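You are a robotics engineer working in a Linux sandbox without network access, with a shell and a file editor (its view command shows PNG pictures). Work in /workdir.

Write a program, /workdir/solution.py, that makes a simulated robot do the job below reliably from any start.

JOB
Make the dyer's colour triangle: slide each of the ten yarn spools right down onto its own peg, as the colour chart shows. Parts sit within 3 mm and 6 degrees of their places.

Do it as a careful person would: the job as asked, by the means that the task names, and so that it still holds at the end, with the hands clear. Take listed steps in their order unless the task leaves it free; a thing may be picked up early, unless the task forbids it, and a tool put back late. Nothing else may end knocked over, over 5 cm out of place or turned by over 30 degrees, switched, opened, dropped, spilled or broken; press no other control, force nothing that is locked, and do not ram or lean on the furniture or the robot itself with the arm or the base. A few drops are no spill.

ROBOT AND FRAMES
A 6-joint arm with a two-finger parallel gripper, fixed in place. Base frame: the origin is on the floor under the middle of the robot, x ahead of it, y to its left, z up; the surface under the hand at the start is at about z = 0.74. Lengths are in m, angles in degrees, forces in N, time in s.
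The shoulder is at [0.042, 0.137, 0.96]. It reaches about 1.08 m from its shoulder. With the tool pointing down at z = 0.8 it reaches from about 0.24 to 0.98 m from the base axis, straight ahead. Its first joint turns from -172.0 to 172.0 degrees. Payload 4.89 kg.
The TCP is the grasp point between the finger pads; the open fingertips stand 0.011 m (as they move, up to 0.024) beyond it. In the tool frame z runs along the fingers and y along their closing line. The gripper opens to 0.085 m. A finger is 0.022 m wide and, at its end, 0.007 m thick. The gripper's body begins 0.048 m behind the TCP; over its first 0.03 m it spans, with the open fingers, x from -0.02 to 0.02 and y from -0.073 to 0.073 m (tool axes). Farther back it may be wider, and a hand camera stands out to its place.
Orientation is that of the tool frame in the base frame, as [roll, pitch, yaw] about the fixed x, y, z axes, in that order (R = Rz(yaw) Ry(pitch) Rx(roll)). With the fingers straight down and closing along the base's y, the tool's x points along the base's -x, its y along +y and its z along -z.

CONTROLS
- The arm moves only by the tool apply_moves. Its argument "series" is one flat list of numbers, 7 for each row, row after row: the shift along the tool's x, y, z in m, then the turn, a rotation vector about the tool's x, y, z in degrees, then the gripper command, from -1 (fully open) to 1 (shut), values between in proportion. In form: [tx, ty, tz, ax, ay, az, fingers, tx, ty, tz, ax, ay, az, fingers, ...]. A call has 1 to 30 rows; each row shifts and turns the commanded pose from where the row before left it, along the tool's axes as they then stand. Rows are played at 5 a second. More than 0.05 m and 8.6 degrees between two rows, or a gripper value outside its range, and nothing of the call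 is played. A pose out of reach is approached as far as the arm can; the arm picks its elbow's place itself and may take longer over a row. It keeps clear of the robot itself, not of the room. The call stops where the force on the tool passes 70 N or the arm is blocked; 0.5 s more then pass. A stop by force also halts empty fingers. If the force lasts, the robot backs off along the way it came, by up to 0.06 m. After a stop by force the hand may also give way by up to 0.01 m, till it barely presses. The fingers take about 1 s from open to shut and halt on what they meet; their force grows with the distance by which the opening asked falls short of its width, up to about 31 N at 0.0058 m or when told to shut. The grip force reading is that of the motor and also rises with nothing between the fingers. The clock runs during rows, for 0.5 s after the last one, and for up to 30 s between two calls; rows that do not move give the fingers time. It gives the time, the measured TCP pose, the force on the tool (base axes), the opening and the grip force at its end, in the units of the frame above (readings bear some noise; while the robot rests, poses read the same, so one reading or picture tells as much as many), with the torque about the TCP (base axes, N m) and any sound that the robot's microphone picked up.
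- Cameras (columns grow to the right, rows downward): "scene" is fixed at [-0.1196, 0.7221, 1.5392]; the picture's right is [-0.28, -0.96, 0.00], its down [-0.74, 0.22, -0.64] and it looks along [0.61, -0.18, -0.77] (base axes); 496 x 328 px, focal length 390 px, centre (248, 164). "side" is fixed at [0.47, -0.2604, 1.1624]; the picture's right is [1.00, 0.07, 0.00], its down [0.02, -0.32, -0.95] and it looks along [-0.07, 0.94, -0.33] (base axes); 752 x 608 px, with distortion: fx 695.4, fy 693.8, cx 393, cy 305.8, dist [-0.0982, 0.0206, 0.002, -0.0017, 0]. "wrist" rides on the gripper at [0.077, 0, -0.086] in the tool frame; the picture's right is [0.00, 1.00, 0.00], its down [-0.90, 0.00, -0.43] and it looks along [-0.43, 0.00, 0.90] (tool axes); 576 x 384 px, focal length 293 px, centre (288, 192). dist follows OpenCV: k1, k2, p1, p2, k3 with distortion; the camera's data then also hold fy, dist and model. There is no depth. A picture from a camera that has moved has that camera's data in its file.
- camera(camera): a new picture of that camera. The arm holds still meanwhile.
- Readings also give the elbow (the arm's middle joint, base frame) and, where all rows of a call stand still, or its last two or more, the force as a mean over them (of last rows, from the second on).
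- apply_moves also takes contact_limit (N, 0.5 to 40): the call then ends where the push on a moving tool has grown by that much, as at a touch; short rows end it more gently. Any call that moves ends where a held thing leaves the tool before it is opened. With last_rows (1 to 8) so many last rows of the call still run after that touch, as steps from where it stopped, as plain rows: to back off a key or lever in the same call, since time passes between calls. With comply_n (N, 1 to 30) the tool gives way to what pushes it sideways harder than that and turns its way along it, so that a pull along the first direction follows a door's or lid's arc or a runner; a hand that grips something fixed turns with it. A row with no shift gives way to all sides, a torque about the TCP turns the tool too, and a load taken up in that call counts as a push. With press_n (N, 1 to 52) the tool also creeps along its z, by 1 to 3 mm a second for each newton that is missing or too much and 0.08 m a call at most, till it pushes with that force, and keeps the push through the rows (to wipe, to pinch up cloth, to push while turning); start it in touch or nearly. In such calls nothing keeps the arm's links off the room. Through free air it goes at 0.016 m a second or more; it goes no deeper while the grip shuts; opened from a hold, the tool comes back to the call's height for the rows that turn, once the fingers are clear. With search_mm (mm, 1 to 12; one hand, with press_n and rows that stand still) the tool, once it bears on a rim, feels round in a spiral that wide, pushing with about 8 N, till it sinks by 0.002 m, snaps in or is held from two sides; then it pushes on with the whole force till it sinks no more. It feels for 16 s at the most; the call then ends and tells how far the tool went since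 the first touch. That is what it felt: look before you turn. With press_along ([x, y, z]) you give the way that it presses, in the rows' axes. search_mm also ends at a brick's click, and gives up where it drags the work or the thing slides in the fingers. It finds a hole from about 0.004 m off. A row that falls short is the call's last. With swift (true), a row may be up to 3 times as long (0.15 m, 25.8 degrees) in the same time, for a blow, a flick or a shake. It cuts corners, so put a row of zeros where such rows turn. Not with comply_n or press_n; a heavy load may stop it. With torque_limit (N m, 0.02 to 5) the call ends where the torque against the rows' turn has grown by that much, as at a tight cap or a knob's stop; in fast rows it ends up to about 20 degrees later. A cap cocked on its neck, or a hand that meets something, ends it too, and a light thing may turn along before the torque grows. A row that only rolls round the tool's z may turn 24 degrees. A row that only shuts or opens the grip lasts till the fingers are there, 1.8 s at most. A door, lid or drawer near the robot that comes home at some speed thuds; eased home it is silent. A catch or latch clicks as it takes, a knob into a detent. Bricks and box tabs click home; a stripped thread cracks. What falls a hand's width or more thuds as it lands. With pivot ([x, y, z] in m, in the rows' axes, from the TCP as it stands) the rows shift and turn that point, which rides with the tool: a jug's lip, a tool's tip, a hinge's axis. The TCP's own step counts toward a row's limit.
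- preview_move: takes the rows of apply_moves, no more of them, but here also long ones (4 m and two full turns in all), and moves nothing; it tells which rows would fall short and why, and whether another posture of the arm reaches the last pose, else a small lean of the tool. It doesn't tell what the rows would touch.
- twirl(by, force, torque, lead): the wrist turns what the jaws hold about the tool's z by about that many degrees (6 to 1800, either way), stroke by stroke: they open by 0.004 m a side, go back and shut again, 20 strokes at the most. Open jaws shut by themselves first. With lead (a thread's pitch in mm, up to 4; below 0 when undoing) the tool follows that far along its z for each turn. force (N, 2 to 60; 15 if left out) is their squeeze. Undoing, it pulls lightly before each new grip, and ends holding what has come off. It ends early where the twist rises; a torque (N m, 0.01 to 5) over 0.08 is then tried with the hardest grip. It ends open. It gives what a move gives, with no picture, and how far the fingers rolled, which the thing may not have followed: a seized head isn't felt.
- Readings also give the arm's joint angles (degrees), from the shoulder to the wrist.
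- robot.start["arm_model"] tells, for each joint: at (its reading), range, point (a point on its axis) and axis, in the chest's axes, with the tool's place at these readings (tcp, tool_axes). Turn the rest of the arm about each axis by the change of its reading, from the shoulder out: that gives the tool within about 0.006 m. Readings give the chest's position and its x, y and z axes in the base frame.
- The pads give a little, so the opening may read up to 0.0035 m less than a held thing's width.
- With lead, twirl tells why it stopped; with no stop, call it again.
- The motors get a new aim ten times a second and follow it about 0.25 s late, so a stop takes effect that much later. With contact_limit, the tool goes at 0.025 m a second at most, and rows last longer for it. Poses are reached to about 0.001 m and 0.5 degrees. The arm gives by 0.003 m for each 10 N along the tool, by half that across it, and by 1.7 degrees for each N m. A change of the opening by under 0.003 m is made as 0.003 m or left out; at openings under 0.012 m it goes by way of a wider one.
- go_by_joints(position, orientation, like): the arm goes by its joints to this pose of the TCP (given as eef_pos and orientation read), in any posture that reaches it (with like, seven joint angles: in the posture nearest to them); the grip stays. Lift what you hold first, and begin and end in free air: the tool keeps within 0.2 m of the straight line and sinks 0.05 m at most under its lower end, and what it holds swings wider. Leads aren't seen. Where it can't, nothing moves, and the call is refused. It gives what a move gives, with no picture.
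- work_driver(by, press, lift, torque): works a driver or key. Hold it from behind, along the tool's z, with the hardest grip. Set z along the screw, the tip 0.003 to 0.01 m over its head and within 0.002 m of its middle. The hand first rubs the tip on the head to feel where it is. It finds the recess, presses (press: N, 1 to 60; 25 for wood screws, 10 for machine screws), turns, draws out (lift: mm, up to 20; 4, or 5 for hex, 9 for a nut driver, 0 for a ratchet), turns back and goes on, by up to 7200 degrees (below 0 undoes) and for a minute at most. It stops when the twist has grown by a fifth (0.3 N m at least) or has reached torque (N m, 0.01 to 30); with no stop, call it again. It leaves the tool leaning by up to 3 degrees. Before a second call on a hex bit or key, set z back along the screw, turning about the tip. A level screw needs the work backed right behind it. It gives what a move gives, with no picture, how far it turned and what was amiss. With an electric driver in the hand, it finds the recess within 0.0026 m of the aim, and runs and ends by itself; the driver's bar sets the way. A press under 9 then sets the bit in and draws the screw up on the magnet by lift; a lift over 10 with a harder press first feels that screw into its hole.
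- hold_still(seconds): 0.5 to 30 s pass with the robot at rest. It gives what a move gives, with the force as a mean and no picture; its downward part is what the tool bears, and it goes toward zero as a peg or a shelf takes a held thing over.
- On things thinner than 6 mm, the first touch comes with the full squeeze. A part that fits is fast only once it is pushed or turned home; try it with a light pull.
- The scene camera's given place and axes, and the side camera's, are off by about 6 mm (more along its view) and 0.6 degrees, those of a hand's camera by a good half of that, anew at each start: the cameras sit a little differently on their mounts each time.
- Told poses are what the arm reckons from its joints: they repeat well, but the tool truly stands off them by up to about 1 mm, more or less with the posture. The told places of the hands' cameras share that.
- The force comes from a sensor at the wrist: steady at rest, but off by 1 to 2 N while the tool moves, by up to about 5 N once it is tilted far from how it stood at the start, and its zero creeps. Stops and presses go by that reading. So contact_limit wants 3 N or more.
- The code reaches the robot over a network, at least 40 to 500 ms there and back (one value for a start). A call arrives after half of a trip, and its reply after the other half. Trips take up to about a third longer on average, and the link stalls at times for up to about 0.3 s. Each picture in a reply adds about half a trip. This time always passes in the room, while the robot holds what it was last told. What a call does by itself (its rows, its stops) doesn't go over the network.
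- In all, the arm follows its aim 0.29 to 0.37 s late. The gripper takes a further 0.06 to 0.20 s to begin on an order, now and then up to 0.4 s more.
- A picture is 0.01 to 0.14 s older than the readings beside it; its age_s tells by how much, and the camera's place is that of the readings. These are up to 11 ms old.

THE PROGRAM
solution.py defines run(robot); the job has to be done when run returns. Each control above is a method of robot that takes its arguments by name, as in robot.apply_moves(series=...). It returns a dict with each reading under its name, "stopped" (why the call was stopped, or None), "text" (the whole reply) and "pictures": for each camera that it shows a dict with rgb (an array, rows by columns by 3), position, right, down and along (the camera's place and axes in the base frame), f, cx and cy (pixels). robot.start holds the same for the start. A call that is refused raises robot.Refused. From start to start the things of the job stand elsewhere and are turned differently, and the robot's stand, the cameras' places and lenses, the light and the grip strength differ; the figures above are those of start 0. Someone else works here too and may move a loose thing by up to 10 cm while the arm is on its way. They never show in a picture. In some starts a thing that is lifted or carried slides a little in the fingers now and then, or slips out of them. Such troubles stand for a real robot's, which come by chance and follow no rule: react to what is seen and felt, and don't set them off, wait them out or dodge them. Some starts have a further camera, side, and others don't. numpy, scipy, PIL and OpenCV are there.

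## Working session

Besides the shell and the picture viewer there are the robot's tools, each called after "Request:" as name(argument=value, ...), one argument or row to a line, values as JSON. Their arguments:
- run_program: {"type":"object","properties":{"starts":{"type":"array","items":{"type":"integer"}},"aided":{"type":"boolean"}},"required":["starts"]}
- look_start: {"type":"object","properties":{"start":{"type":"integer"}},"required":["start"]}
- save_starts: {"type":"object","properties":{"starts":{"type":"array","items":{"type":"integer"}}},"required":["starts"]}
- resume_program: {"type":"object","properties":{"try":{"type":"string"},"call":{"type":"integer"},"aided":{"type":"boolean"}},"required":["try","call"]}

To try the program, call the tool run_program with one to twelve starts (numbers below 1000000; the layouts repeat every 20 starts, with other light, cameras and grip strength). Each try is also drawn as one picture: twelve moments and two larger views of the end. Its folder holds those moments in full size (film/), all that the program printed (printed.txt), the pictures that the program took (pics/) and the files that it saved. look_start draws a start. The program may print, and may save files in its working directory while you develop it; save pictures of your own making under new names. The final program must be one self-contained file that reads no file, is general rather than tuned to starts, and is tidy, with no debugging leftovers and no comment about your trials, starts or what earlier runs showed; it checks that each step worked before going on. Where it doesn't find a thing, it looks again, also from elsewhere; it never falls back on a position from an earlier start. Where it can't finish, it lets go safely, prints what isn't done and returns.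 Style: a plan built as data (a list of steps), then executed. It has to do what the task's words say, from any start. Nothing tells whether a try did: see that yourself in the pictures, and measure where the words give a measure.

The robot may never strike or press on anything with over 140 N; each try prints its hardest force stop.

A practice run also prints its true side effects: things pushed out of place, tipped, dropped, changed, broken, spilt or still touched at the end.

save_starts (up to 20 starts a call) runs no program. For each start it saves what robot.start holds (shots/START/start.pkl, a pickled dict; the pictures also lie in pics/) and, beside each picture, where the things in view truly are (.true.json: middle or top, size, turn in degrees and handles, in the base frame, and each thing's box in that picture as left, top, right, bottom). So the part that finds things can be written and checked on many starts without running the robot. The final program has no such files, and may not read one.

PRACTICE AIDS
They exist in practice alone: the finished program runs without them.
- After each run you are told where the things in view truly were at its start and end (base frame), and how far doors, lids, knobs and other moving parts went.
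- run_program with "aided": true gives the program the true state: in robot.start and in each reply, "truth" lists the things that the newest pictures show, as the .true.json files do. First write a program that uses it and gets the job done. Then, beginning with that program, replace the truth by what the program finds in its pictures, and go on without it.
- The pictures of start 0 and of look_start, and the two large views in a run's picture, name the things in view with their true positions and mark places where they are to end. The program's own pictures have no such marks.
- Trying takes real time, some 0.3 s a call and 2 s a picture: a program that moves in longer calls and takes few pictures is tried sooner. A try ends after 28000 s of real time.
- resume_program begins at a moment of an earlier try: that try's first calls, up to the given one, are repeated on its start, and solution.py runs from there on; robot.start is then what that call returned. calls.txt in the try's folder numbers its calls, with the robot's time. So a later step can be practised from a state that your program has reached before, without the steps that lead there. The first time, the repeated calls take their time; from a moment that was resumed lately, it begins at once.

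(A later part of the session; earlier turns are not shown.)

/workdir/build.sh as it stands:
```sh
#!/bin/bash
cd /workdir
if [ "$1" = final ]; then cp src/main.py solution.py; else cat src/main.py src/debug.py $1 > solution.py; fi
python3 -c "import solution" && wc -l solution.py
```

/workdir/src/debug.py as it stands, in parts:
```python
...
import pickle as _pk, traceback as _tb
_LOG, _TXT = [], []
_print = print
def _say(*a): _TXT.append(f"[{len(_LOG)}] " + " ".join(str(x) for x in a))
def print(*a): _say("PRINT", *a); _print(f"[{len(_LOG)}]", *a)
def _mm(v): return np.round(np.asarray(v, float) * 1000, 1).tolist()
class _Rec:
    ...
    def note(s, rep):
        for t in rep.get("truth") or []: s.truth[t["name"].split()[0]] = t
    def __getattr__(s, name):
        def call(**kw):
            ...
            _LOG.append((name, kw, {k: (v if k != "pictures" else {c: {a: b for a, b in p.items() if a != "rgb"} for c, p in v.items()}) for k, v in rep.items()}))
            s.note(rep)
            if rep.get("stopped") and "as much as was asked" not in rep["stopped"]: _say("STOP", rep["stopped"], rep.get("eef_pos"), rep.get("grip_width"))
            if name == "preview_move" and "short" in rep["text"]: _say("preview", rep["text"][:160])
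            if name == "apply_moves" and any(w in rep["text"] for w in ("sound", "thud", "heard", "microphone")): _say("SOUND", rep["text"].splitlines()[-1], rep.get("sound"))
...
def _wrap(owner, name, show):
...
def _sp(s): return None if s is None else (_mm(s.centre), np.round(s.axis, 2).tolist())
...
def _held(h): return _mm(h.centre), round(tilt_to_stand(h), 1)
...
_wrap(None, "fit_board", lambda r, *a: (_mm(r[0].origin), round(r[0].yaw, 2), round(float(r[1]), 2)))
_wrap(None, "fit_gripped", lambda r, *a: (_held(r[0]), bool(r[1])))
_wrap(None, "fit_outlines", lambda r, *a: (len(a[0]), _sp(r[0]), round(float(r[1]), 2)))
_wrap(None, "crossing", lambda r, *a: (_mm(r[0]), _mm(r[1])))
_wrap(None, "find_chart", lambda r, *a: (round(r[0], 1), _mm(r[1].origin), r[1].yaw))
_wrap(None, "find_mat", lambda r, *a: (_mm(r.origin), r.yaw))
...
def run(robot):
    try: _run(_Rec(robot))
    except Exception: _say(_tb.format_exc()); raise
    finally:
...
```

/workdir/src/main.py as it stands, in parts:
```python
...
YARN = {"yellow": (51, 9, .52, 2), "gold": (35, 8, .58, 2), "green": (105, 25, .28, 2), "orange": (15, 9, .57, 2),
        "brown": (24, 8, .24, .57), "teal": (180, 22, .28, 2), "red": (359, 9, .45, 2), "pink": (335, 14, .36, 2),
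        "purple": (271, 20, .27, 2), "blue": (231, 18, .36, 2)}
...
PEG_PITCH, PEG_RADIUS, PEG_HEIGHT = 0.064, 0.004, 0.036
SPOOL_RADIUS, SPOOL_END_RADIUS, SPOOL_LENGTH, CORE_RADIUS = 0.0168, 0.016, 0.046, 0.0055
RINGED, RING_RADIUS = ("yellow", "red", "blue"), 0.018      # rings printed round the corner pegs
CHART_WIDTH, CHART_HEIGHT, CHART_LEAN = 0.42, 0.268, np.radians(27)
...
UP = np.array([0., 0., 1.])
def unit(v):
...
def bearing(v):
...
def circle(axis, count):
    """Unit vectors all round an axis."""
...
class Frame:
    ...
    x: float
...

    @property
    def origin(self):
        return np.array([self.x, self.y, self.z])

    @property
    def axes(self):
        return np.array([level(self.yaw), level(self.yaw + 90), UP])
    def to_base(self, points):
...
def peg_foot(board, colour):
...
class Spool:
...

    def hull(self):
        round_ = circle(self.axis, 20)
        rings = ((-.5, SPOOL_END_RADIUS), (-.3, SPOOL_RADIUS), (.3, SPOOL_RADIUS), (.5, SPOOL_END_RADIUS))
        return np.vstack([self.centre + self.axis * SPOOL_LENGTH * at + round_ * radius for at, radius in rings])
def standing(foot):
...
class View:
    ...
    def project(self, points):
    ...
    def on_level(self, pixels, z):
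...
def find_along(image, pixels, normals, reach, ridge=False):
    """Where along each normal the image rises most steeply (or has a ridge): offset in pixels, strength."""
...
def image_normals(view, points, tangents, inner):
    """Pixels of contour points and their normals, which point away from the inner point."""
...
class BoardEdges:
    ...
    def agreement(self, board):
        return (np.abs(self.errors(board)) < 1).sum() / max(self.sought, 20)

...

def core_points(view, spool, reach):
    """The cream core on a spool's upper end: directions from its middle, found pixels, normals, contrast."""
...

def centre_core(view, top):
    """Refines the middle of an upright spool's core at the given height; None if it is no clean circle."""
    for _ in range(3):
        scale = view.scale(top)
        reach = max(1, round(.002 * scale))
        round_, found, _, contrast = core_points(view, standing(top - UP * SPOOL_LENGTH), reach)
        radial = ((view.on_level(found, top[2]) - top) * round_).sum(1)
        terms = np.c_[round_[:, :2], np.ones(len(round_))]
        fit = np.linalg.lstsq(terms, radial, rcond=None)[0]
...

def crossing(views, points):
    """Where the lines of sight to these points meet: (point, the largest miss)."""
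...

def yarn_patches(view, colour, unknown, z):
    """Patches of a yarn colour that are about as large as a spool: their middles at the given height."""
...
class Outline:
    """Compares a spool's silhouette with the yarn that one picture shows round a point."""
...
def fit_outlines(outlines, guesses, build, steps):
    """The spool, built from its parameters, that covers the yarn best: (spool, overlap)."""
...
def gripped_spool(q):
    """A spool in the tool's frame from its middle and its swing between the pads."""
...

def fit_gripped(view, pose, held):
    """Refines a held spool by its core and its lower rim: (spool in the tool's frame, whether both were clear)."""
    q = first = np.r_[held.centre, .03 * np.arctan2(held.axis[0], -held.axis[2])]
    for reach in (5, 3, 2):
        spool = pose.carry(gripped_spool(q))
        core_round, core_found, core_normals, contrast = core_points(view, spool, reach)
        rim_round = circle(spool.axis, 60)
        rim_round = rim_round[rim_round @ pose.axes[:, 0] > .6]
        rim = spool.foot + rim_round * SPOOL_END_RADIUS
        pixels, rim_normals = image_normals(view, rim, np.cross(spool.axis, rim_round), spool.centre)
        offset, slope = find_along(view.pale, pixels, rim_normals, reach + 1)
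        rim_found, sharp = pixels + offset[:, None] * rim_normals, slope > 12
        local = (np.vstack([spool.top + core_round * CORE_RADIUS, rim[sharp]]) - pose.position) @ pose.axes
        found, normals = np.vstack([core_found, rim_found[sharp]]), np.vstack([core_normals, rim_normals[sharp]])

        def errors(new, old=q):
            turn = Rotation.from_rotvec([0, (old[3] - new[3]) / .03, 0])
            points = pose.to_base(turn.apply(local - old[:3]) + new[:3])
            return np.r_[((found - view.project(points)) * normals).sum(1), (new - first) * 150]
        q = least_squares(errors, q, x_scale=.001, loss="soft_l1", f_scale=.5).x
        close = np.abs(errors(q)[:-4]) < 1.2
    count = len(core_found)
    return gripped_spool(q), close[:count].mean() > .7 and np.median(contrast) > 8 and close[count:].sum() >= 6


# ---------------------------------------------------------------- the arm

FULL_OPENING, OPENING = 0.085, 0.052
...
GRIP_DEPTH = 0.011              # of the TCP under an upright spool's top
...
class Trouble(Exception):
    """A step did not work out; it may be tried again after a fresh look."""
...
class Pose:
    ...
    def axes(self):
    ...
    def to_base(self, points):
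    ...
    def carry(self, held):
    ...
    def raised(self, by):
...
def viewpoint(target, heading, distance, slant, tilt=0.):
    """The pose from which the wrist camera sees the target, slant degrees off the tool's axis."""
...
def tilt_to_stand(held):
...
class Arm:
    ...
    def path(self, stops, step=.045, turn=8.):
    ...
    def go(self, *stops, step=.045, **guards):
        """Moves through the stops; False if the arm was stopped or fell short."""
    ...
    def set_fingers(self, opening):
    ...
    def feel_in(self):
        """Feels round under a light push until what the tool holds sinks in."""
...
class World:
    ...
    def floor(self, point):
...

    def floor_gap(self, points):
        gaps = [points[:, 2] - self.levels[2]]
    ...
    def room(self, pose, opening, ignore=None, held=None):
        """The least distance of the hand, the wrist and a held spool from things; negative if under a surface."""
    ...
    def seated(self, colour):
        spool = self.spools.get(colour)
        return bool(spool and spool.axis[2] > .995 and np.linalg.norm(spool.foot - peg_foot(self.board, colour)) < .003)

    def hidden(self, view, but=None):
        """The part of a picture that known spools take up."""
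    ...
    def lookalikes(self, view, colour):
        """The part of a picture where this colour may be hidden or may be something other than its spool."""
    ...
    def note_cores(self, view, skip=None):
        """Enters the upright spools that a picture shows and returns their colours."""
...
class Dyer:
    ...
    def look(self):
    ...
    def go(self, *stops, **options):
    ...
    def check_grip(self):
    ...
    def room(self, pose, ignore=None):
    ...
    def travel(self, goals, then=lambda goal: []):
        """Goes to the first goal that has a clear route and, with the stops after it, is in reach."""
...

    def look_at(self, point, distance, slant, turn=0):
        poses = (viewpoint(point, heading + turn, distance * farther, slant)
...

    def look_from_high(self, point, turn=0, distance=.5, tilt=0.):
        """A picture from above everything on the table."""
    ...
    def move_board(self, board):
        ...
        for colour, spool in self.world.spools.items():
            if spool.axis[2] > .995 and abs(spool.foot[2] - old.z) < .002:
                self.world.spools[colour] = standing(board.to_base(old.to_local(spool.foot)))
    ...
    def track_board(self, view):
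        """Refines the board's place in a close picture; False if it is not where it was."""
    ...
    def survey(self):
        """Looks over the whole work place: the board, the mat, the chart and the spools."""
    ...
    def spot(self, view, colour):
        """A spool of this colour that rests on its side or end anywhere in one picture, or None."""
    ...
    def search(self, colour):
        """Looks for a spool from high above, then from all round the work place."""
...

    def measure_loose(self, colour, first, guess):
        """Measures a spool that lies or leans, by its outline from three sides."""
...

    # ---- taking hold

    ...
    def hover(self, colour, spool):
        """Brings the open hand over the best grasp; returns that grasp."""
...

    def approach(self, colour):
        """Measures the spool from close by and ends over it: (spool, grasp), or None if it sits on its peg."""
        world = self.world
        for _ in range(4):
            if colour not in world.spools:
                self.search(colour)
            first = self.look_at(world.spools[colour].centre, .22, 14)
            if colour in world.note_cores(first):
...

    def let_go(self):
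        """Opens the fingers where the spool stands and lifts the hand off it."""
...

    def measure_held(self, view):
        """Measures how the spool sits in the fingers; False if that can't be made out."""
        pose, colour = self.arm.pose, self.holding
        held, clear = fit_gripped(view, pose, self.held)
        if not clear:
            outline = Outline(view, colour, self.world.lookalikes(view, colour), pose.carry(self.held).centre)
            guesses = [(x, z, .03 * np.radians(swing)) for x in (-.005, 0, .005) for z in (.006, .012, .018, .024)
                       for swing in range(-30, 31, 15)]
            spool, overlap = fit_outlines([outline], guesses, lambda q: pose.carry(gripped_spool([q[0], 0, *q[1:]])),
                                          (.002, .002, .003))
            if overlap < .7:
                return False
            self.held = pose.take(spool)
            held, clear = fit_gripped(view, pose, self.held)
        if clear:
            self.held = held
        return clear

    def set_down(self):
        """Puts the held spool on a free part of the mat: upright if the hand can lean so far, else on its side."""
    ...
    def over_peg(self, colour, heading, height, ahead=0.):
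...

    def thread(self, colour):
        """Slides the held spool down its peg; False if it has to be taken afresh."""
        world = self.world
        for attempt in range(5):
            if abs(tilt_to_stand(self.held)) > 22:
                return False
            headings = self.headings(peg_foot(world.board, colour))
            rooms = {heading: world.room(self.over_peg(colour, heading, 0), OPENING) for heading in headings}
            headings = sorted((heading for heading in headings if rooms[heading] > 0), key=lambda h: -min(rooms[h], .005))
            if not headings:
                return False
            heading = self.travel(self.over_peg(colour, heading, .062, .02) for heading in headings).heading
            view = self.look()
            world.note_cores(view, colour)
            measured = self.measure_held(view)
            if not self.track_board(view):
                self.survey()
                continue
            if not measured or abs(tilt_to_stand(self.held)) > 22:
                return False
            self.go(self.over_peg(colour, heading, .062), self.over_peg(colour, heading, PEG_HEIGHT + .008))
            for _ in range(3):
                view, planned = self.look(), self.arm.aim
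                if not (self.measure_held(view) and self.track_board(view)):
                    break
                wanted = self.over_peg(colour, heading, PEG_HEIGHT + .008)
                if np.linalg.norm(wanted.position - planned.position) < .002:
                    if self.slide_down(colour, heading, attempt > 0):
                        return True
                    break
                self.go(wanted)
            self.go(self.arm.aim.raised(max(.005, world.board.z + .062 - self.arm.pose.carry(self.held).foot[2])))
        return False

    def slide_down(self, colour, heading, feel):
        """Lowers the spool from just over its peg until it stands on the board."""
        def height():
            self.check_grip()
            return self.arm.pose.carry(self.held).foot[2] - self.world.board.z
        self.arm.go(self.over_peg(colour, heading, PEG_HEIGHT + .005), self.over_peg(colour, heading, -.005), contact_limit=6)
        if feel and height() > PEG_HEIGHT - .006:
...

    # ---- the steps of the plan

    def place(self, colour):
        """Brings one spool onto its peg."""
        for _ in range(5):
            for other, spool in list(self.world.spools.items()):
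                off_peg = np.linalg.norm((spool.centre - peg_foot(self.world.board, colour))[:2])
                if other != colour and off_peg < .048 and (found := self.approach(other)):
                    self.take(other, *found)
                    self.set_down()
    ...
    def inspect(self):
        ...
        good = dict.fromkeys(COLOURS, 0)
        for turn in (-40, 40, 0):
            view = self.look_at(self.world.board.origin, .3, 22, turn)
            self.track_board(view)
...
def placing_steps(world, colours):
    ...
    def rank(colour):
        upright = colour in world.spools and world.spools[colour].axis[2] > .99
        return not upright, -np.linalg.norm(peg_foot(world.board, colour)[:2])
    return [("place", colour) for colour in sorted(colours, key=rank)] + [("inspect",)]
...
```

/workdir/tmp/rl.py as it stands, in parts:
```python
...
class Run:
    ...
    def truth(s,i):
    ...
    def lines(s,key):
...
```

View /workdir/tmp/o.png

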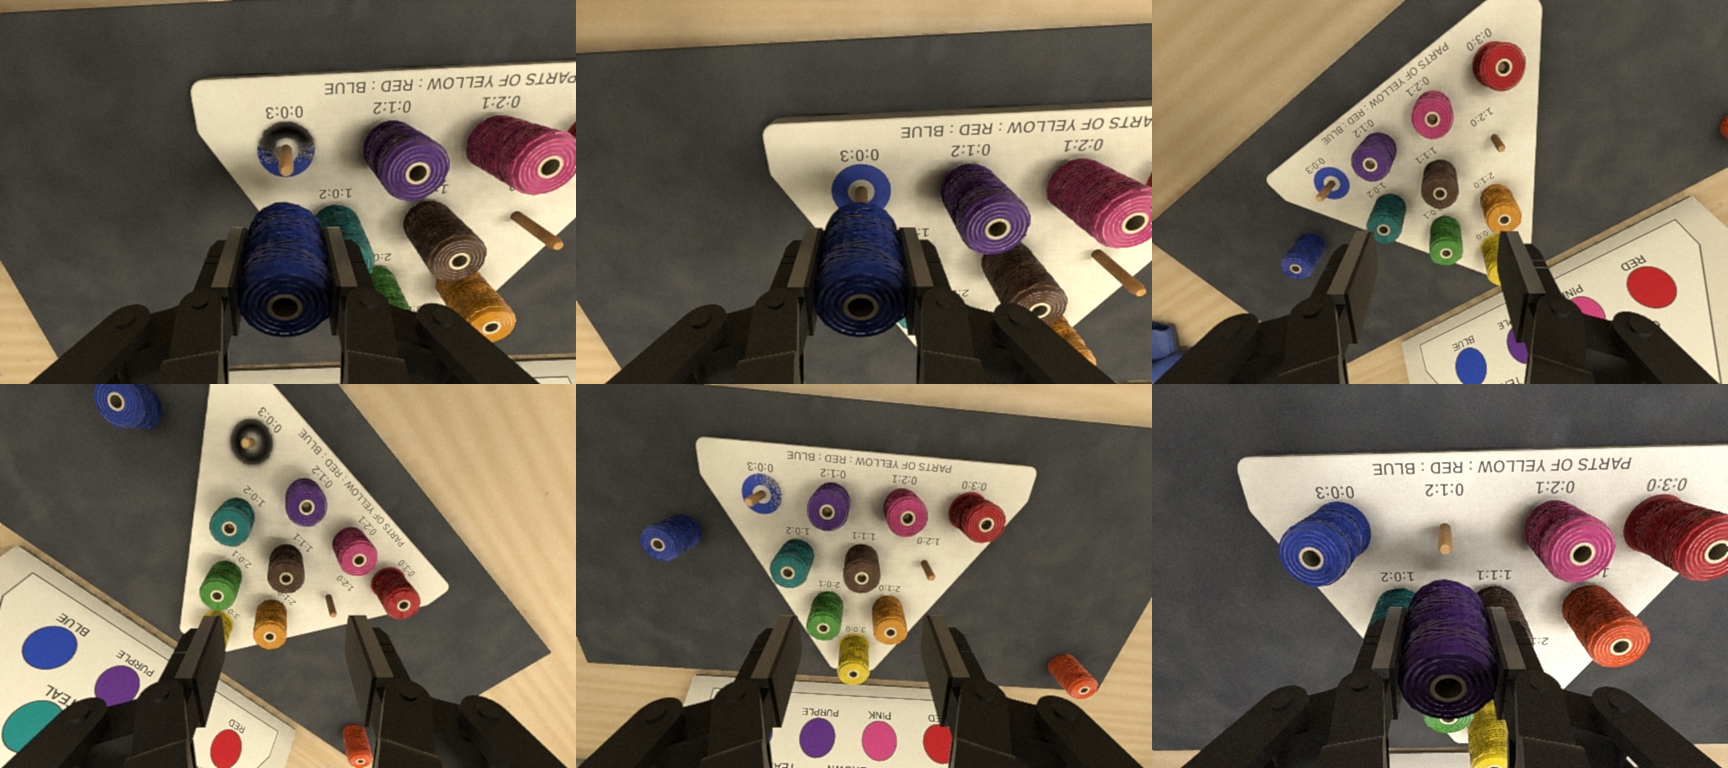

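```bash
cd /workdir; cp src/main.py tmp/main_v1.py; python3 - <<'E'
import re
p='src/main.py'; s=open(p).read()
def sub(a,b,count=1):
    global s
    assert s.count(a)>=1,a
    s=s.replace(a,b,count)
def block(start,end,new):
    global s
    i=s.index(start); j=s.index(end,i+1)
    s=s[:i]+new+s[j:]
sub("SPOOL_RADIUS, SPOOL_END_RADIUS, SPOOL_LENGTH, CORE_RADIUS = 0.0168, 0.016, 0.046, 0.0055\n",
    "SPOOL_RADIUS, SPOOL_END_RADIUS, SPOOL_LENGTH = 0.0166, 0.015, 0.046\nCORE_RADIUS, BORE_RADIUS = 0.0053, 0.00433\n")
sub("(-.3, SPOOL_RADIUS), (.3, SPOOL_RADIUS)","(-.38, SPOOL_RADIUS), (.38, SPOOL_RADIUS)")
sub('''    def hull(self):
''','''    @property
    def upright(self):
        return self.axis[2] > .995

    def hull(self):
''')
sub("spool and spool.axis[2] > .995 and np.linalg.norm(spool.foot - peg_foot(self.board, colour)) < .003","spool and spool.upright and np.linalg.norm(spool.foot - peg_foot(self.board, colour)) < .0025")
sub("if spool.axis[2] > .995 and abs(","if spool.upright and abs(")
sub("world.spools[colour].axis[2] > .99\n","world.spools[colour].upright\n")
sub("max(self.sought, 20)","max(self.sought, 10)")

block("def core_points(","def centre_core(","")
sub('''        reach = max(1, round(.002 * scale))
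        round_, found, _, contrast = core_points(view, standing(top - UP * SPOOL_LENGTH), reach)
        radial = ((view.on_level(found, top[2]) - top) * round_).sum(1)
''','''        pixels, normals = image_normals(view, top + round_ * CORE_RADIUS, np.cross(UP, round_), top)
        offset, contrast = find_along(view.pale, pixels, normals, max(1, round(.002 * scale)), ridge=True)
        radial = ((view.on_level(pixels + offset[:, None] * normals, top[2]) - top) * round_).sum(1)
''')
sub('''clean circle."""
''','''clean circle."""
    round_ = circle(UP, 24)
''')
block("def fit_gripped(","# ---------------------------------------------------------------- the arm",'''def fit_gripped(view, pose, held):
    """Refines a spool under the hand by the edge of its bore, whose size tells the distance, and by its lower rim:
    (spool in the tool's frame, whether the bore was clear, whether the rim was)."""
    q = first = np.r_[held.centre, .03 * np.arctan2(held.axis[0], -held.axis[2])]
    for reach in (4, 3, 2):
        spool = pose.carry(gripped_spool(q))
        bore_round, rim_round = circle(spool.axis, 32), circle(spool.axis, 72)
        rim_round = rim_round[rim_round @ pose.axes[:, 0] > .7]
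        points = np.vstack([spool.top + bore_round * BORE_RADIUS, spool.foot + rim_round * SPOOL_END_RADIUS])
        on_bore = np.arange(len(points)) < len(bore_round)
        pixels, normals = image_normals(view, points, np.cross(spool.axis, np.vstack([bore_round, rim_round])), spool.top)
        offset, slope = find_along(view.pale, pixels, normals, reach)
        found, sharp = pixels + offset[:, None] * normals, slope > np.where(on_bore, 4, 12)
        local = (points - pose.position) @ pose.axes

        def errors(new, old=q):
            turn = Rotation.from_rotvec([0, (old[3] - new[3]) / .03, 0])
            moved = pose.to_base(turn.apply(local - old[:3]) + new[:3])
            misses = ((found - view.project(moved)) * normals).sum(1) * sharp
            return np.r_[misses * np.where(on_bore, 1, .3), (new - first) * [100, 50, 50, 300]]
        q = least_squares(errors, q, x_scale=.001, loss="soft_l1", f_scale=.3).x
        close = sharp & (np.abs(errors(q)[:-4]) < .45)
    return gripped_spool(q), close[on_bore].mean() > .8, close[~on_bore].sum() >= 7


''')

block("    def look_at(","    def look_from_high(",'''    def look_at(self, point, distance, slant, turn=0, tilts=(0, -15, -30)):
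        poses = (viewpoint(point, heading + turn, distance * farther, slant, tilt) for farther in (1, 1.4)
                 for heading in self.headings(point, 60, 30) for tilt in tilts)
        self.travel(pose for pose in poses if self.room(pose) > .015)
        return self.look()

''')

block("    def approach(","    def let_go(",'''    def measure_upright(self, view, colour):
        """The spool under the hand, if it stands squarely on the board, the mat or the table."""
        world, pose = self.world, self.arm.pose
        seen, clear, _ = fit_gripped(view, pose, pose.take(world.spools[colour]))
        top = pose.carry(seen).top
        spools = [standing(view.on_level(view.project(top), z + SPOOL_LENGTH) - UP * SPOOL_LENGTH) for z in world.levels]
        spools = [spool for spool in spools if world.supports(spool.foot) and abs(spool.top[2] - top[2]) < .006]
        spool = min(spools, key=lambda spool: abs(spool.top[2] - top[2]), default=None)
        return spool if clear and spool and self.overlap(view, colour, spool) > .7 else None

    def overlap(self, view, colour, spool):
        return Outline(view, colour, self.world.lookalikes(view, colour), spool.centre).overlap(spool)

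    def approach(self, colour):
        """Measures the spool from close by and ends over it: (spool, grasp), or None if it sits on its peg."""
        world = self.world
        for _ in range(5):
            if colour not in world.spools:
                self.search(colour)
            guess = world.spools[colour]
            if guess.upright:
                grasp = self.hover(colour, guess)
                view = self.look()
                if colour in world.note_cores(view):
                    if np.linalg.norm(world.spools[colour].centre - guess.centre) > .015:
                        continue
                    if spool := self.measure_upright(view, colour):
                        world.spools[colour] = spool
                        grasp = replace(grasp, position=spool.top - UP * GRIP_DEPTH)
                        if world.seated(colour):
                            return None
                        if self.room(grasp, colour) > 0:
                            return spool, grasp
                        continue
                elif not self.spot(view, colour):
                    del world.spools[colour]
                    continue
            if spool := self.measure_loose(colour, guess.centre):
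                grasp = self.hover(colour, spool)
                if self.overlap(self.look(), colour, spool) > .55:
                    return spool, grasp
            del world.spools[colour]
        raise Trouble(f"the {colour} spool could not be measured")

    def take(self, colour, spool, grasp):
        """Goes down round the spool and, if it is still there, shuts the fingers."""
        above = replace(grasp, position=np.r_[grasp.position[:2], self.arm.aim.position[2]])
        self.go(above, grasp.raised(.04))
        there = self.arm.go(grasp, contact_limit=5) and self.overlap(self.look(), colour, spool) > .5
        opening = self.arm.opening
        if there:
            self.arm.set_fingers(0)
        if not self.arm.holds:
            self.arm.set_fingers(opening)
            self.arm.go(above)
            raise Trouble(f"the {colour} spool was not between the fingers")
        held = self.arm.pose.take(spool)
        self.holding, self.held = colour, Spool(held.centre * [1, 0, 1], unit(held.axis * [1, 0, 1]))
        del self.world.spools[colour]

''')
block("    def measure_loose(","    # ---- taking hold",'''    def measure_loose(self, colour, point):
        """Measures a spool that lies or leans near a point, by its outline from three sides."""
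        views = [self.look_at(point, .22, 14)]
        self.world.note_cores(views[0], colour)
        guess = self.spot(views[0], colour)
        if not guess:
            return None
        self.world.spools[colour] = guess
        views += [self.look_at(guess.centre, .21, 23, turn) for turn in (-55, 55)]
        outlines = [Outline(view, colour, self.world.lookalikes(view, colour), guess.centre) for view in views]
        guesses = [np.r_[guess.centre + UP * up, bearing(guess.axis) + turn, rise] for up in (0, .012)
                   for turn in range(0, 360, 45) for rise in (0, 35, 70)]
        spool, overlap = fit_outlines(outlines, guesses, loose_spool, (.003, .003, .003, 10, 10))
        return spool if overlap > .75 else None

''')
sub('''    def floor_gap(self''','''    def supports(self, foot):
        """Whether the board, the mat or the table could be right under this point."""
        return any(abs(self.floor(foot + aside) - foot[2]) < .001 for aside in .006 * circle(UP, 6))

    def floor_gap(self''')

block("    def measure_held(","    def set_down(",'''    def measure_held(self, view):
        """Measures how the spool sits in the fingers; False if that can't be made out."""
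        pose, colour = self.arm.pose, self.holding
        held, bore, rim = fit_gripped(view, pose, self.held)
        if not (bore and rim):
            outline = Outline(view, colour, self.world.lookalikes(view, colour), pose.carry(self.held).centre)
            guesses = [(x, z, .03 * np.radians(swing)) for x in (-.005, 0, .005) for z in (0, .006, .012, .018, .024)
                       for swing in range(-30, 31, 15)]
            spool, overlap = fit_outlines([outline], guesses, lambda q: pose.carry(gripped_spool([q[0], 0, *q[1:]])),
                                          (.002, .002, .003))
            if not bore and overlap > .7:
                self.held = pose.take(spool)
                held, bore, rim = fit_gripped(view, pose, self.held)
        if bore:
            self.held = held
        return bore

''')
block("    def thread(","    # ---- the steps of the plan",'''    def thread(self, colour):
        """Slides the held spool down its peg; False if it has to be taken afresh."""
        world, surveyed = self.world, False
        for _ in range(5):
            if abs(tilt_to_stand(self.held)) > 22:
                return False
            headings = self.headings(peg_foot(world.board, colour))
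            rooms = {heading: world.room(self.over_peg(colour, heading, 0), OPENING) for heading in headings}
            headings = sorted((heading for heading in headings if rooms[heading] > 0), key=lambda h: -min(rooms[h], .005))
            if not headings:
                return False
            heading = self.travel(self.over_peg(colour, heading, .062, .012) for heading in headings).heading
            view = self.look()
            world.note_cores(view, colour)
            if not self.measure_held(view) or abs(tilt_to_stand(self.held)) > 22 or world.in_way(colour):
                return False
            if not self.track_board(view) and not surveyed:
                self.survey()
                surveyed = True
                continue
            surveyed = False
            self.go(self.over_peg(colour, heading, .058), self.over_peg(colour, heading, PEG_HEIGHT + .012))
            if self.unmoved(self.look()) and self.slide_down(colour, heading):
                return True
            self.go(self.arm.aim.raised(max(.005, .062 - self.foot_height())))
        return False

    def unmoved(self, view):
        """Whether the held spool's bore still shows where it was measured."""
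        pose = self.arm.pose
        held, clear, _ = fit_gripped(view, pose, self.held)
        now, before = (view.project(pose.carry(spool).top) for spool in (held, self.held))
        return clear and np.linalg.norm(now - before) < 2.5

    def foot_height(self):
        self.check_grip()
        return self.arm.pose.carry(self.held).foot[2] - self.world.board.z

    def slide_down(self, colour, heading):
        """Lowers the spool from just over its peg until it stands on the board."""
        self.arm.go(self.over_peg(colour, heading, -.005), contact_limit=6)
        if abs(self.foot_height() - PEG_HEIGHT) < .006:
            self.arm.feel_in()
        if .003 < self.foot_height() < PEG_HEIGHT - .006:
            self.arm.go(self.arm.aim.raised(-self.foot_height() - .004), contact_limit=12)
        return self.foot_height() < .003

''')
sub('''    def hidden(self, view''','''    def in_way(self, colour):
        """The other spools that stand or lie where this colour has to go."""
        foot = peg_foot(self.board, colour)
        return [other for other, spool in self.spools.items()
                if other != colour and np.linalg.norm((spool.hull() - foot)[:, :2], axis=1).min() < SPOOL_RADIUS + .012]

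    def hidden(self, view''')
sub('''        for _ in range(5):
            for other, spool in list(self.world.spools.items()):
                off_peg = np.linalg.norm((spool.centre - peg_foot(self.world.board, colour))[:2])
                if other != colour and off_peg < .048 and (found := self.approach(other)):
''','''        for _ in range(4):
            for other in self.world.in_way(colour):
                if found := self.approach(other):
''')
sub('''        for turn in (-40, 40, 0):
            view = self.look_at(self.world.board.origin, .3, 22, turn)''','''        for turn in (-35, 35, 0):
            view = self.look_at(self.world.board.origin, .35, 11, turn, (-18, -30, 0))''')
open(p,'w').write(s)

p='src/debug.py'; s=open(p).read()
sub('''s.truth[t["name"].split()[0]] = t''','''s.truth[t["name"].split()[0] if "spool" in t["name"] else t["name"]] = t''')
sub('''            s.note(rep)
''','''            s.note(rep)
            if rep.get("clock", 0) > _CAP: raise _Cap()
''')
sub("_LOG, _TXT = [], []\n","_LOG, _TXT, _CAP = [], [], 650\nclass _Cap(Exception): pass\n")
sub("    except Exception: _say","    except _Cap: print('CAP')\n    except Exception: _say")
sub("(_held(r[0]), bool(r[1]))","(_held(r[0]), bool(r[1]), bool(r[2]))")
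sub('''_wrap(None, "crossing", lambda r, *a: (_mm(r[0]), _mm(r[1])))
''','''_wrap(Dyer, "overlap", lambda r, *a: round(float(r), 2))
_wrap(Dyer, "measure_upright", lambda r, *a: _sp(r))
_wrap(Dyer, "unmoved", lambda r, *a: bool(r))
_wrap(Arm, "feel_in", lambda r, *a: "FEEL")
''')
open(p,'w').write(s)
p='src/main.py'; s=open(p).read()
block("def crossing(","def yarn_patches(","")
open(p,'w').write(s)
E
./build.sh; cat > tmp/h3.py <<'E'
import sys; sys.path.insert(0,'/workdir/tmp')
from h2 import *
out={}
for s,i,c,v,p,h,t in data:
    tr=np.array(t[0])/1000
    g,*ok=fit_gripped(v,p,Spool(h*[1,0,1] if '*' not in c else tr*[1,0,1]+[0,0,.002],np.array([0,0,-1.])))
    out.setdefault((s,c),[]).append(np.r_[(g.centre-tr)*1000,tilt_to_stand(g),(g.foot-tr)[0]*1000,ok])
for k,v in out.items(): print('  ',k,len(v),np.round(np.mean(v,0),1).tolist(),np.round(np.std(v,0),1)[:5])
# hover pictures
for d in ('runs/007_start0','runs/007_start3'):
    R=Run(d)
    for (i,t),(j,tk) in list(zip([x for x in R.lines('crossing')],[(0,0)]*99))[:12]:
        v=R.view(i); p=R.pose(i); top=np.array(t[0])/1000
        T=R.truth(i); c=min((k for k in T if k in YARN),key=lambda k:np.linalg.norm(np.array(T[k]['centre'])-top))
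        sp=Spool(np.array(T[c]['centre'])+[0,0,-.001],UP)
        g,b,r=fit_gripped(v,p,p.take(sp)); w=World(); w.board=R.board
        print(c,np.round((p.carry(g).top-sp.top)*1000,1),round(tilt_to_stand(g),1),b,r, round(Outline(v,c,w.lookalikes(v,c),sp.centre).overlap(sp),2))
E
python3 tmp/h3.py
```

```text
1378 solution.py
   ('0', 'yellow') 5 [0.3, -0.4, 0.0, -1.1, 0.7, 1.0, 0.6] [0.8 0.3 0.4 0.6 1.1]
   ('0', 'gold') 4 [4.6, 0.4, -4.7, 7.1, 1.8, 0.0, 1.0] [2.5 0.5 3.5 2.1 1.7]
   ('0', 'green') 4 [-0.3, -0.5, 0.3, -0.6, -0.1, 1.0, 1.0] [0.3 0.2 0.2 0.1 0.3]
   ('0', 'brown') 4 [-0.6, 0.1, 0.7, -0.5, -0.3, 1.0, 1.0] [0.3 0.1 0.2 0.1 0.3]
   ('0', 'teal') 4 [-0.6, 0.1, 0.9, -0.5, -0.4, 1.0, 1.0] [0.  0.3 0.4 0.1 0. ]
   ('0', 'red') 3 [-0.2, -0.6, 0.2, -0.6, -0.0, 1.0, 1.0] [0.3 0.4 0.1 0.2 0.3]
   ('0', 'pink') 4 [-0.8, -0.3, 0.6, -0.3, -0.7, 1.0, 1.0] [0.2 0.2 0.2 0.1 0.2]
   ('0', 'purple') 4 [-0.5, -0.5, 0.5, -0.3, -0.4, 1.0, 1.0] [0.2 0.2 0.3 0.1 0.2]
   ('0', 'blue') 9 [-0.7, -0.2, 0.6, -0.3, -0.5, 1.0, 1.0] [0.2 0.4 0.2 0.1 0.2]
   ('0', 'blue*') 6 [-0.3, -0.4, 0.3, 0.1, -0.4, 1.0, 1.0] [0.3 0.2 0.4 0.2 0.4]
   ('3', 'yellow') 4 [0.2, 0.9, 0.9, -0.5, 0.4, 1.0, 0.5] [0.4 0.4 0.2 0.4 0.6]
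   ('3', 'green') 4 [0.5, 1.0, 1.0, -0.6, 0.8, 1.0, 1.0] [0.3 0.3 0.  0.1 0.3]
   ('3', 'orange') 4 [-0.1, 1.2, 0.5, -0.3, 0.0, 1.0, 1.0] [0.3 0.3 0.2 0.1 0.3]
   ('3', 'teal') 4 [-0.2, 0.8, 1.2, -0.3, -0.1, 1.0, 1.0] [0.3 0.3 0.1 0.  0.3]
   ('3', 'brown') 4 [0.3, 0.9, 0.3, -0.4, 0.4, 1.0, 1.0] [0.2 0.3 0.1 0.  0.2]
   ('3', 'red') 4 [-0.1, 0.6, 0.2, -0.3, 0.1, 1.0, 1.0] [0.3 0.3 0.2 0.1 0.3]
   ('3', 'blue') 2 [0.1, 1.2, 0.7, -0.6, 0.3, 1.0, 1.0] [0.5 0.1 0.2 0.1 0.5]
   ('3', 'pink') 4 [0.4, 0.9, 0.5, -0.2, 0.5, 1.0, 1.0] [0.3 0.3 0.4 0.1 0.3]
   ('3', 'purple') 10 [0.0, 1.1, 0.4, -0.6, 0.3, 1.0, 1.0] [0.3 0.3 0.3 0.1 0.3]
   ('3', 'gold*') 2 [0.0, 0.8, 0.7, -0.5, 0.2, 1.0, 1.0] [0.2 0.3 0.1 0.1 0.1]
yellow [ 4.   2.4 -7.2] -1.1 True True 0.95
yellow [ 4.4  3.  -8.9] -1.0 True False 0.94
gold [ 1.2  3.4 -6.9] -0.9 True True 0.92
gold [ 2.1  4.1 -7.9] -0.6 True False 0.92
green [ 3.   1.9 -5.7] -1.2 True False 0.93
brown [ 2.9  2.1 -5.6] -1.8 True False 0.92
teal [ 2.4  3.6 -7.5] 2.1 True False 0.93
red [ 3.4  2.1 -5.6] -1.4 True False 0.94
pink [ 1.3  2.3 -4.5] -1.0 True False 0.93
purple [ 2.2  3.4 -5.9] -0.9 True False 0.92
blue [ 1.6  1.  -2.5] -1.9 True False 0.96
blue [ 1.6  0.7 -2.9] -2.2 True False 0.95
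yellow [ 2.5  0.  -4.7] -1.1 True False 0.92
green [ 2.2  0.2 -3.5] -0.8 True False 0.92
orange [ 1.8  1.6 -4.3] -1.3 True False 0.92
teal [ 1.7  1.4 -3.3] -2.3 True False 0.93
brown [ 1.8  0.5 -3. ] -2.4 True False 0.91
red [ 2.1  0.3 -3.2] -1.2 True False 0.92
blue [ 1.5  0.6 -2.6] -2.2 True False 0.91
pink [ 2.2  1.8 -4.9] 0.4 True True 0.94
purple [ 2.1  1.6 -4.3] -0.9 True False 0.93
purple [ 1.5  0.8 -3.8] -1.0 True False 0.87
purple [ 1.8  0.3 -2.6] -2.2 True False 0.91
purple [ 1.1  0.8 -2.9] -2.1 True False 0.88
```

```bash
cd /workdir; cat > tmp/ed.py <<'E'
class F:
    def __init__(s,p='/workdir/src/main.py'): s.p=p; s.s=open(p).read()
    def sub(s,a,b):
        assert s.s.count(a)>=1,a
        s.s=s.s.replace(a,b,1)
    def block(s,start,end,new):
        i=s.s.index(start); j=s.s.index(end,i+1); s.s=s.s[:i]+new+s.s[j:]
    def save(s): open(s.p,'w').write(s.s)
E
python3 - <<'E'
import sys; sys.path.insert(0,'tmp')
from ed import F
f=F()
f.block("    def supports(","    def floor_gap(","")
f.block("    def measure_upright(","    def overlap(",'''    def stands(self, view, colour):
        """Whether the spool under the hand stands squarely on the surface there, by its bore's size and its outline."""
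        pose, spool = self.arm.pose, self.world.spools[colour]
        seen, clear, _ = fit_gripped(view, pose, pose.take(spool))
        return clear and abs(pose.carry(seen).top[2] - spool.top[2]) < .02 and self.overlap(view, colour, spool) > .75

''')
f.block("                    if np.linalg.norm(world.spools[colour].centre - guess.centre) > .015:","                elif not self.spot(",'''                    spool = world.spools[colour]
                    grasp = replace(grasp, position=spool.top - UP * GRIP_DEPTH)
                    if world.seated(colour):
                        return None
                    if np.linalg.norm(spool.centre - guess.centre) > .015 or self.room(grasp, colour) <= 0:
                        continue
                    if self.stands(view, colour):
                        return spool, grasp
''')
f.block("    def measure_held(","    def set_down(",'''    def measure_held(self, view):
        """Measures how the spool sits in the fingers; False if that can't be made out."""
        pose, colour = self.arm.pose, self.holding
        fits = [fit_gripped(view, pose, self.held)]
        outline = Outline(view, colour, self.world.lookalikes(view, colour), pose.carry(self.held).centre)
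        if not all(fits[0][1:]):
            guesses = [(x, z, .03 * np.radians(swing)) for x in (-.005, 0, .005) for z in (0, .006, .012, .018, .024)
                       for swing in range(-30, 31, 15)]
            rough, _ = fit_outlines([outline], guesses, lambda q: pose.carry(gripped_spool([q[0], 0, *q[1:]])),
                                    (.002, .002, .003))
            fits.append(fit_gripped(view, pose, pose.take(rough)))
        held, bore, rim = max(fits, key=lambda fit: fit[1:])
        if bore and (rim or outline.overlap(pose.carry(held)) > .75):
            self.held = held
            return True
        return False

''')
f.save()
f=F('src/debug.py')
f.sub('''_wrap(Dyer, "measure_upright", lambda r, *a: _sp(r))''','''_wrap(Dyer, "stands", lambda r, *a: bool(r))''')
f.save()
E
./build.sh
```

```text
1368 solution.py
```

Request:
run_program(
  starts=[0,3],
  aided=true,
)

```text
start 0: the program ran to its end; ended at 309 s after 324 calls; force stops 0; side effects: none; picture: runs/008_start0/film.png
truly, at the start (base frame, m): triangle peg board middle [0.501, 0.593, 0.776], turned -45.0 degrees; yellow yarn spool middle [0.665, 0.346, 0.772], turned -3.0 degrees; gold yarn spool middle [0.231, 0.764, 0.772], turned 96.0 degrees; green yarn spool middle [0.703, 0.475, 0.772], turned 65.0 degrees; orange yarn spool middle [0.388, 0.859, 0.772], turned -85.0 degrees; brown yarn spool middle [0.686, 0.537, 0.772], turned 108.0 degrees; teal yarn spool middle [0.352, 0.713, 0.772], turned 133.0 degrees; red yarn spool middle [0.577, 0.383, 0.772], turned 123.0 degrees; pink yarn spool middle [0.336, 0.831, 0.772], turned -114.0 degrees; purple yarn spool middle [0.279, 0.668, 0.772], turned 135.0 degrees; blue yarn spool middle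 [0.626, 0.449, 0.772], turned -149.0 degrees
truly, at the end (base frame, m): triangle peg board middle [0.501, 0.593, 0.776], turned -45.0 degrees; yellow yarn spool middle [0.562, 0.654, 0.79], turned 19.0 degrees; gold yarn spool middle [0.501, 0.638, 0.79], turned 75.0 degrees; green yarn spool middle [0.546, 0.592, 0.79], turned 78.0 degrees; orange yarn spool middle [0.388, 0.859, 0.772], turned -85.0 degrees; brown yarn spool middle [0.483, 0.576, 0.79], turned 120.0 degrees; teal yarn spool middle [0.529, 0.531, 0.79], turned 115.0 degrees; red yarn spool middle [0.376, 0.604, 0.79], turned 136.0 degrees; pink yarn spool middle [0.422, 0.559, 0.79], turned -129.0 degrees; purple yarn spool middle [0.467, 0.514, 0.79], turned 116.0 degrees; blue yarn spool middle [0.512, 0.469, 0.79], turned -141.0 degrees; black work board middle [0.499, 0.59, 0.744], turned -45.0 degrees; standing colour chart middle [0.689, 0.782, 0.873], turned -45.0 degrees
[76] place orange: there is no room to take the orange spool
[87] place orange: there is no room to take the orange spool
[98] place orange: there is no room to take the orange spool
[109] place orange: there is no room to take the orange spool
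[225] place orange: there is no room to take the orange spool
[236] place orange: there is no room to take the orange spool
[247] place orange: there is no room to take the orange spool
[258] place orange: there is no room to take the orange spool
[278] place orange: there is no room to take the orange spool
[289] place orange: there is no room to take the orange spool
[300] place orange: there is no room to take the orange spool
[311] place orange: there is no room to take the orange spool
[324] Not done: orange not seen on their pegs.

start 3: the program ran to its end; ended at 291 s after 215 calls; force stops 0; side effects: none; picture: runs/008_start3/film.png
truly, at the start (base frame, m): triangle peg board middle [0.624, 0.015, 0.776], turned -90.0 degrees; yellow yarn spool middle [0.566, -0.255, 0.772], turned 64.0 degrees; gold yarn spool middle [0.541, 0.394, 0.756], turned 179.0 degrees; green yarn spool middle [0.692, -0.264, 0.772], turned 38.0 degrees; orange yarn spool middle [0.715, 0.222, 0.772], turned -143.0 degrees; brown yarn spool middle [0.712, -0.194, 0.772], turned 42.0 degrees; teal yarn spool middle [0.597, 0.214, 0.772], turned -19.0 degrees; red yarn spool middle [0.52, -0.195, 0.772], turned -85.0 degrees; pink yarn spool middle [0.64, 0.3, 0.772], turned -51.0 degrees; purple yarn spool middle [0.52, 0.225, 0.772], turned 90.0 degrees; blue yarn spool middle [0.605, -0.173, 0.772], turned -158.0 degrees; black work board middle [0.62, 0.015, 0.744], turned -90.0 degrees; standing colour chart middle [0.89, 0.015, 0.873], turned -90.0 degrees
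truly, at the end (base frame, m): triangle peg board middle [0.624, 0.015, 0.776], turned -90.0 degrees; yellow yarn spool middle [0.71, 0.016, 0.79], turned 90.0 degrees; gold yarn spool middle [0.655, 0.047, 0.79], turned 131.0 degrees; green yarn spool middle [0.655, -0.017, 0.79], turned 57.0 degrees; orange yarn spool middle [0.599, 0.079, 0.79], turned -153.0 degrees; brown yarn spool middle [0.6, 0.015, 0.79], turned 59.0 degrees; teal yarn spool middle [0.599, -0.049, 0.79], turned -43.0 degrees; red yarn spool middle [0.543, 0.111, 0.79], turned -53.0 degrees; pink yarn spool middle [0.544, 0.047, 0.79], turned -71.0 degrees; purple yarn spool middle [0.544, -0.018, 0.79], turned 65.0 degrees; blue yarn spool middle [0.544, -0.081, 0.79], turned -152.0 degrees; black work board middle [0.62, 0.015, 0.744], turned -90.0 degrees; standing colour chart middle [0.89, 0.015, 0.873], turned -90.0 degrees
[215] All ten spools sit on their pegs.
```

```bash
cd /workdir; grep -v -e fit_gripped -e find_chart runs/008_start0/log.txt | awk -F'[][]' '$2<=135' | cut -c1-230; grep -c FEEL runs/008*/log.txt; grep -e BAD -e "unmoved False" -e "stands False" runs/008*/log.txt
```

```text
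[3] fit_board ([486.0, 572.6, 768.5], (315.15), 0.93)
[6] fit_board ([482.2, 574.6, 769.8], (315.1), 0.96)
[7] preview would fall short: row 4 (row 4: joint 3 at its end (1 is at the shoulder); short by 0.005 m and 4.0 degrees; no clear posture reaches the last pose from here; i
[10] fit_board ([486.4, 574.7, 769.3], (315.11), 0.98)
[11] preview would fall short: row 1 (row 1: joint 3 at its end (1 is at the shoulder); short by 0.019 m and 0.0 degrees; another posture of the arm reaches the last pose)
[14] fit_board ([486.5, 576.7, 769.4], (315.08), 0.99)
[17] fit_board ([485.1, 572.6, 768.2], (315.15), 0.98)
[17] fit_trim (5, [1.2, -1.2, 3.1], [-0.15, 0.16, 0.22], [484.5, 575.7, 766.1], (314.95), 0.6)
[20] fit_board ([484.4, 575.5, 766.1], (314.95), 0.93)
[20] find_mat ([501.4, 589.5, 748.1], (135.25))
[20] survey []
[23] overlap 0.93
[23] stands True
[23] approach ('yellow', (([665.6, 346.7, 771.1], [0.0, 0.0, 1.0]), 0, 0), 'true', ([0.665, 0.346, 0.772], 0, -3.0))
[26] overlap 0.93
[27] take ('yellow', ([0.2, -0.0, 12.4], -0.2), 0.0331, 38.3)
[30] measure_held (True, ([0.3, -0.3, 12.8], -0.6), 'true', ([1.5, -0.2, 11.3], 0))
[30] fit_board ([484.6, 575.8, 765.7], (314.99), 0.93)
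[32] unmoved True
[33] slide_down ('yellow', True, 'foot', [0.0, -0.2, 0.2], [0.3, 0.0, 1.5], '')
[39] overlap 0.93
[39] stands True
[39] approach ('gold', (([231.0, 764.0, 770.7], [0.0, 0.0, 1.0]), 0, 0), 'true', ([0.231, 0.764, 0.772], 0, 96.0))
[42] overlap 0.93
[43] take ('gold', ([0.2, -0.0, 12.1], -0.1), 0.0339, 58.0)
[46] measure_held (True, ([0.2, -0.9, 11.2], -0.6), 'true', ([1.2, -0.3, 10.2], 0))
[46] fit_board ([484.4, 575.8, 765.9], (314.96), 0.99)
[48] unmoved True
[49] slide_down ('gold', True, 'foot', [0.5, 0.2, 0.5], [-0.3, -0.3, 1.3], '')
[55] overlap 0.92
[55] stands True
[55] approach ('green', (([703.5, 475.4, 770.9], [0.0, 0.0, 1.0]), 0, 0), 'true', ([0.703, 0.475, 0.772], 0, 65.0))
[58] overlap 0.95
[59] take ('green', ([-0.8, -0.0, 11.6], -0.0), 0.0331, 79.0)
[62] measure_held (True, ([-0.6, -0.3, 11.8], -0.7), 'true', ([-0.3, -0.2, 11.0], 0))
[62] fit_board ([484.3, 575.9, 765.7], (314.98), 0.98)
[64] unmoved True
[65] slide_down ('green', True, 'foot', [-0.0, -0.3, 0.3], [-0.1, 0.1, 1.5], '')
[69] preview would fall short: row 2 (row 2: joint 3 at its end (1 is at the shoulder); short by 0.008 m and 0.0 degrees; another posture of the arm reaches the last pose)
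[70] preview would fall short: row 2 (row 2: joint 3 at its end (1 is at the shoulder); short by 0.007 m and 0.0 degrees; another posture of the arm reaches the last pose)
[71] preview would fall short: row 2 (row 2: joint 3 at its end (1 is at the shoulder); short by 0.007 m and 1.0 degrees; another posture of the arm reaches the last pose)
[72] preview would fall short: row 2 (row 2: joint 3 at its end (1 is at the shoulder); short by 0.008 m and 0.0 degrees; another posture of the arm reaches the last pose)
[73] preview would fall short: row 2 (row 2: joint 3 at its end (1 is at the shoulder); short by 0.008 m and 1.0 degrees; another posture of the arm reaches the last pose)
[74] preview would fall short: row 2 (row 2: joint 3 at its end (1 is at the shoulder); short by 0.008 m and 1.0 degrees; another posture of the arm reaches the last pose)
[75] preview would fall short: row 2 (row 2: joint 3 at its end (1 is at the shoulder); short by 0.008 m and 0.0 degrees; another posture of the arm reaches the last pose)
[76] preview would fall short: row 2 (row 2: joint 3 at its end (1 is at the shoulder); short by 0.008 m and 1.0 degrees; another posture of the arm reaches the last pose)
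[76] PRINT place orange: there is no room to take the orange spool
[79] fit_board ([484.4, 575.5, 765.7], (314.95), 0.87)
[79] survey []
[80] preview would fall short: row 2 (row 2: joint 3 at its end (1 is at the shoulder); short by 0.009 m and 0.0 degrees; another posture of the arm reaches the last pose)
[81] preview would fall short: row 2 (row 2: joint 3 at its end (1 is at the shoulder); short by 0.009 m and 0.0 degrees; another posture of the arm reaches the last pose)
[82] preview would fall short: row 2 (row 2: joint 3 at its end (1 is at the shoulder); short by 0.009 m and 1.0 degrees; another posture of the arm reaches the last pose)
[83] preview would fall short: row 2 (row 2: joint 3 at its end (1 is at the shoulder); short by 0.009 m and 0.0 degrees; another posture of the arm reaches the last pose)
[84] preview would fall short: row 2 (row 2: joint 3 at its end (1 is at the shoulder); short by 0.009 m and 1.0 degrees; another posture of the arm reaches the last pose)
[85] preview would fall short: row 2 (row 2: joint 3 at its end (1 is at the shoulder); short by 0.009 m and 1.0 degrees; another posture of the arm reaches the last pose)
[86] preview would fall short: row 2 (row 2: joint 3 at its end (1 is at the shoulder); short by 0.009 m and 0.0 degrees; another posture of the arm reaches the last pose)
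[87] preview would fall short: row 2 (row 2: joint 3 at its end (1 is at the shoulder); short by 0.009 m and 1.0 degrees; another posture of the arm reaches the last pose)
[87] PRINT place orange: there is no room to take the orange spool
[90] fit_board ([484.6, 575.8, 765.7], (314.96), 0.9)
[90] survey []
[91] preview would fall short: row 2 (row 2: joint 3 at its end (1 is at the shoulder); short by 0.01 m and 0.0 degrees; another posture of the arm reaches the last pose)
[92] preview would fall short: row 2 (row 2: joint 3 at its end (1 is at the shoulder); short by 0.01 m and 0.0 degrees; another posture of the arm reaches the last pose)
[93] preview would fall short: row 2 (row 2: joint 3 at its end (1 is at the shoulder); short by 0.01 m and 1.0 degrees; another posture of the arm reaches the last pose)
[94] preview would fall short: row 2 (row 2: joint 3 at its end (1 is at the shoulder); short by 0.01 m and 0.0 degrees; another posture of the arm reaches the last pose)
[95] preview would fall short: row 2 (row 2: joint 3 at its end (1 is at the shoulder); short by 0.01 m and 1.0 degrees; another posture of the arm reaches the last pose)
[96] preview would fall short: row 2 (row 2: joint 3 at its end (1 is at the shoulder); short by 0.01 m and 1.0 degrees; another posture of the arm reaches the last pose)
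[97] preview would fall short: row 2 (row 2: joint 3 at its end (1 is at the shoulder); short by 0.01 m and 0.0 degrees; another posture of the arm reaches the last pose)
[98] preview would fall short: row 2 (row 2: joint 3 at its end (1 is at the shoulder); short by 0.01 m and 1.0 degrees; another posture of the arm reaches the last pose)
[98] PRINT place orange: there is no room to take the orange spool
[101] fit_board ([484.6, 575.7, 765.7], (314.94), 0.9)
[101] survey []
[102] preview would fall short: row 2 (row 2: joint 3 at its end (1 is at the shoulder); short by 0.01 m and 0.0 degrees; another posture of the arm reaches the last pose)
[103] preview would fall short: row 2 (row 2: joint 3 at its end (1 is at the shoulder); short by 0.01 m and 0.0 degrees; another posture of the arm reaches the last pose)
[104] preview would fall short: row 2 (row 2: joint 3 at its end (1 is at the shoulder); short by 0.01 m and 1.0 degrees; another posture of the arm reaches the last pose)
[105] preview would fall short: row 2 (row 2: joint 3 at its end (1 is at the shoulder); short by 0.01 m and 0.0 degrees; another posture of the arm reaches the last pose)
[106] preview would fall short: row 2 (row 2: joint 3 at its end (1 is at the shoulder); short by 0.01 m and 1.0 degrees; another posture of the arm reaches the last pose)
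[107] preview would fall short: row 2 (row 2: joint 3 at its end (1 is at the shoulder); short by 0.01 m and 1.0 degrees; another posture of the arm reaches the last pose)
[108] preview would fall short: row 2 (row 2: joint 3 at its end (1 is at the shoulder); short by 0.01 m and 0.0 degrees; another posture of the arm reaches the last pose)
[109] preview would fall short: row 2 (row 2: joint 3 at its end (1 is at the shoulder); short by 0.01 m and 1.0 degrees; another posture of the arm reaches the last pose)
[109] PRINT place orange: there is no room to take the orange spool
[112] overlap 0.93
[112] stands True
[112] approach ('brown', (([687.0, 537.8, 770.7], [0.0, 0.0, 1.0]), 0, 0), 'true', ([0.686, 0.537, 0.772], 0, 108.0))
[115] overlap 0.89
[116] take ('brown', ([0.3, -0.0, 12.1], 0.1), 0.0324, 119.1)
[119] measure_held (True, ([1.3, -0.5, 11.2], -0.2), 'true', ([1.4, 0.3, 10.6], 0))
[119] fit_board ([484.4, 575.7, 766.0], (314.97), 0.93)
[121] unmoved True
[122] slide_down ('brown', True, 'foot', [-0.5, -0.2, 0.4], [0.0, -0.1, 2.0], '')
[128] overlap 0.94
[128] stands True
[128] approach ('teal', (([353.0, 712.9, 771.0], [0.0, 0.0, 1.0]), 0, 0), 'true', ([0.352, 0.713, 0.772], 0, 133.0))
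[131] overlap 0.9
[132] take ('teal', ([-0.1, -0.0, 12.3], -0.2), 0.0328, 138.2)
[135] measure_held (True, ([-0.1, -0.6, 11.9], -0.3), 'true', ([1.0, -0.4, 10.8], 0))
[135] fit_board ([484.6, 575.9, 766.0], (314.96), 0.91)
runs/008_start0/log.txt:0
runs/008_start3/log.txt:0
runs/008_start3/log.txt:[195] unmoved False
```

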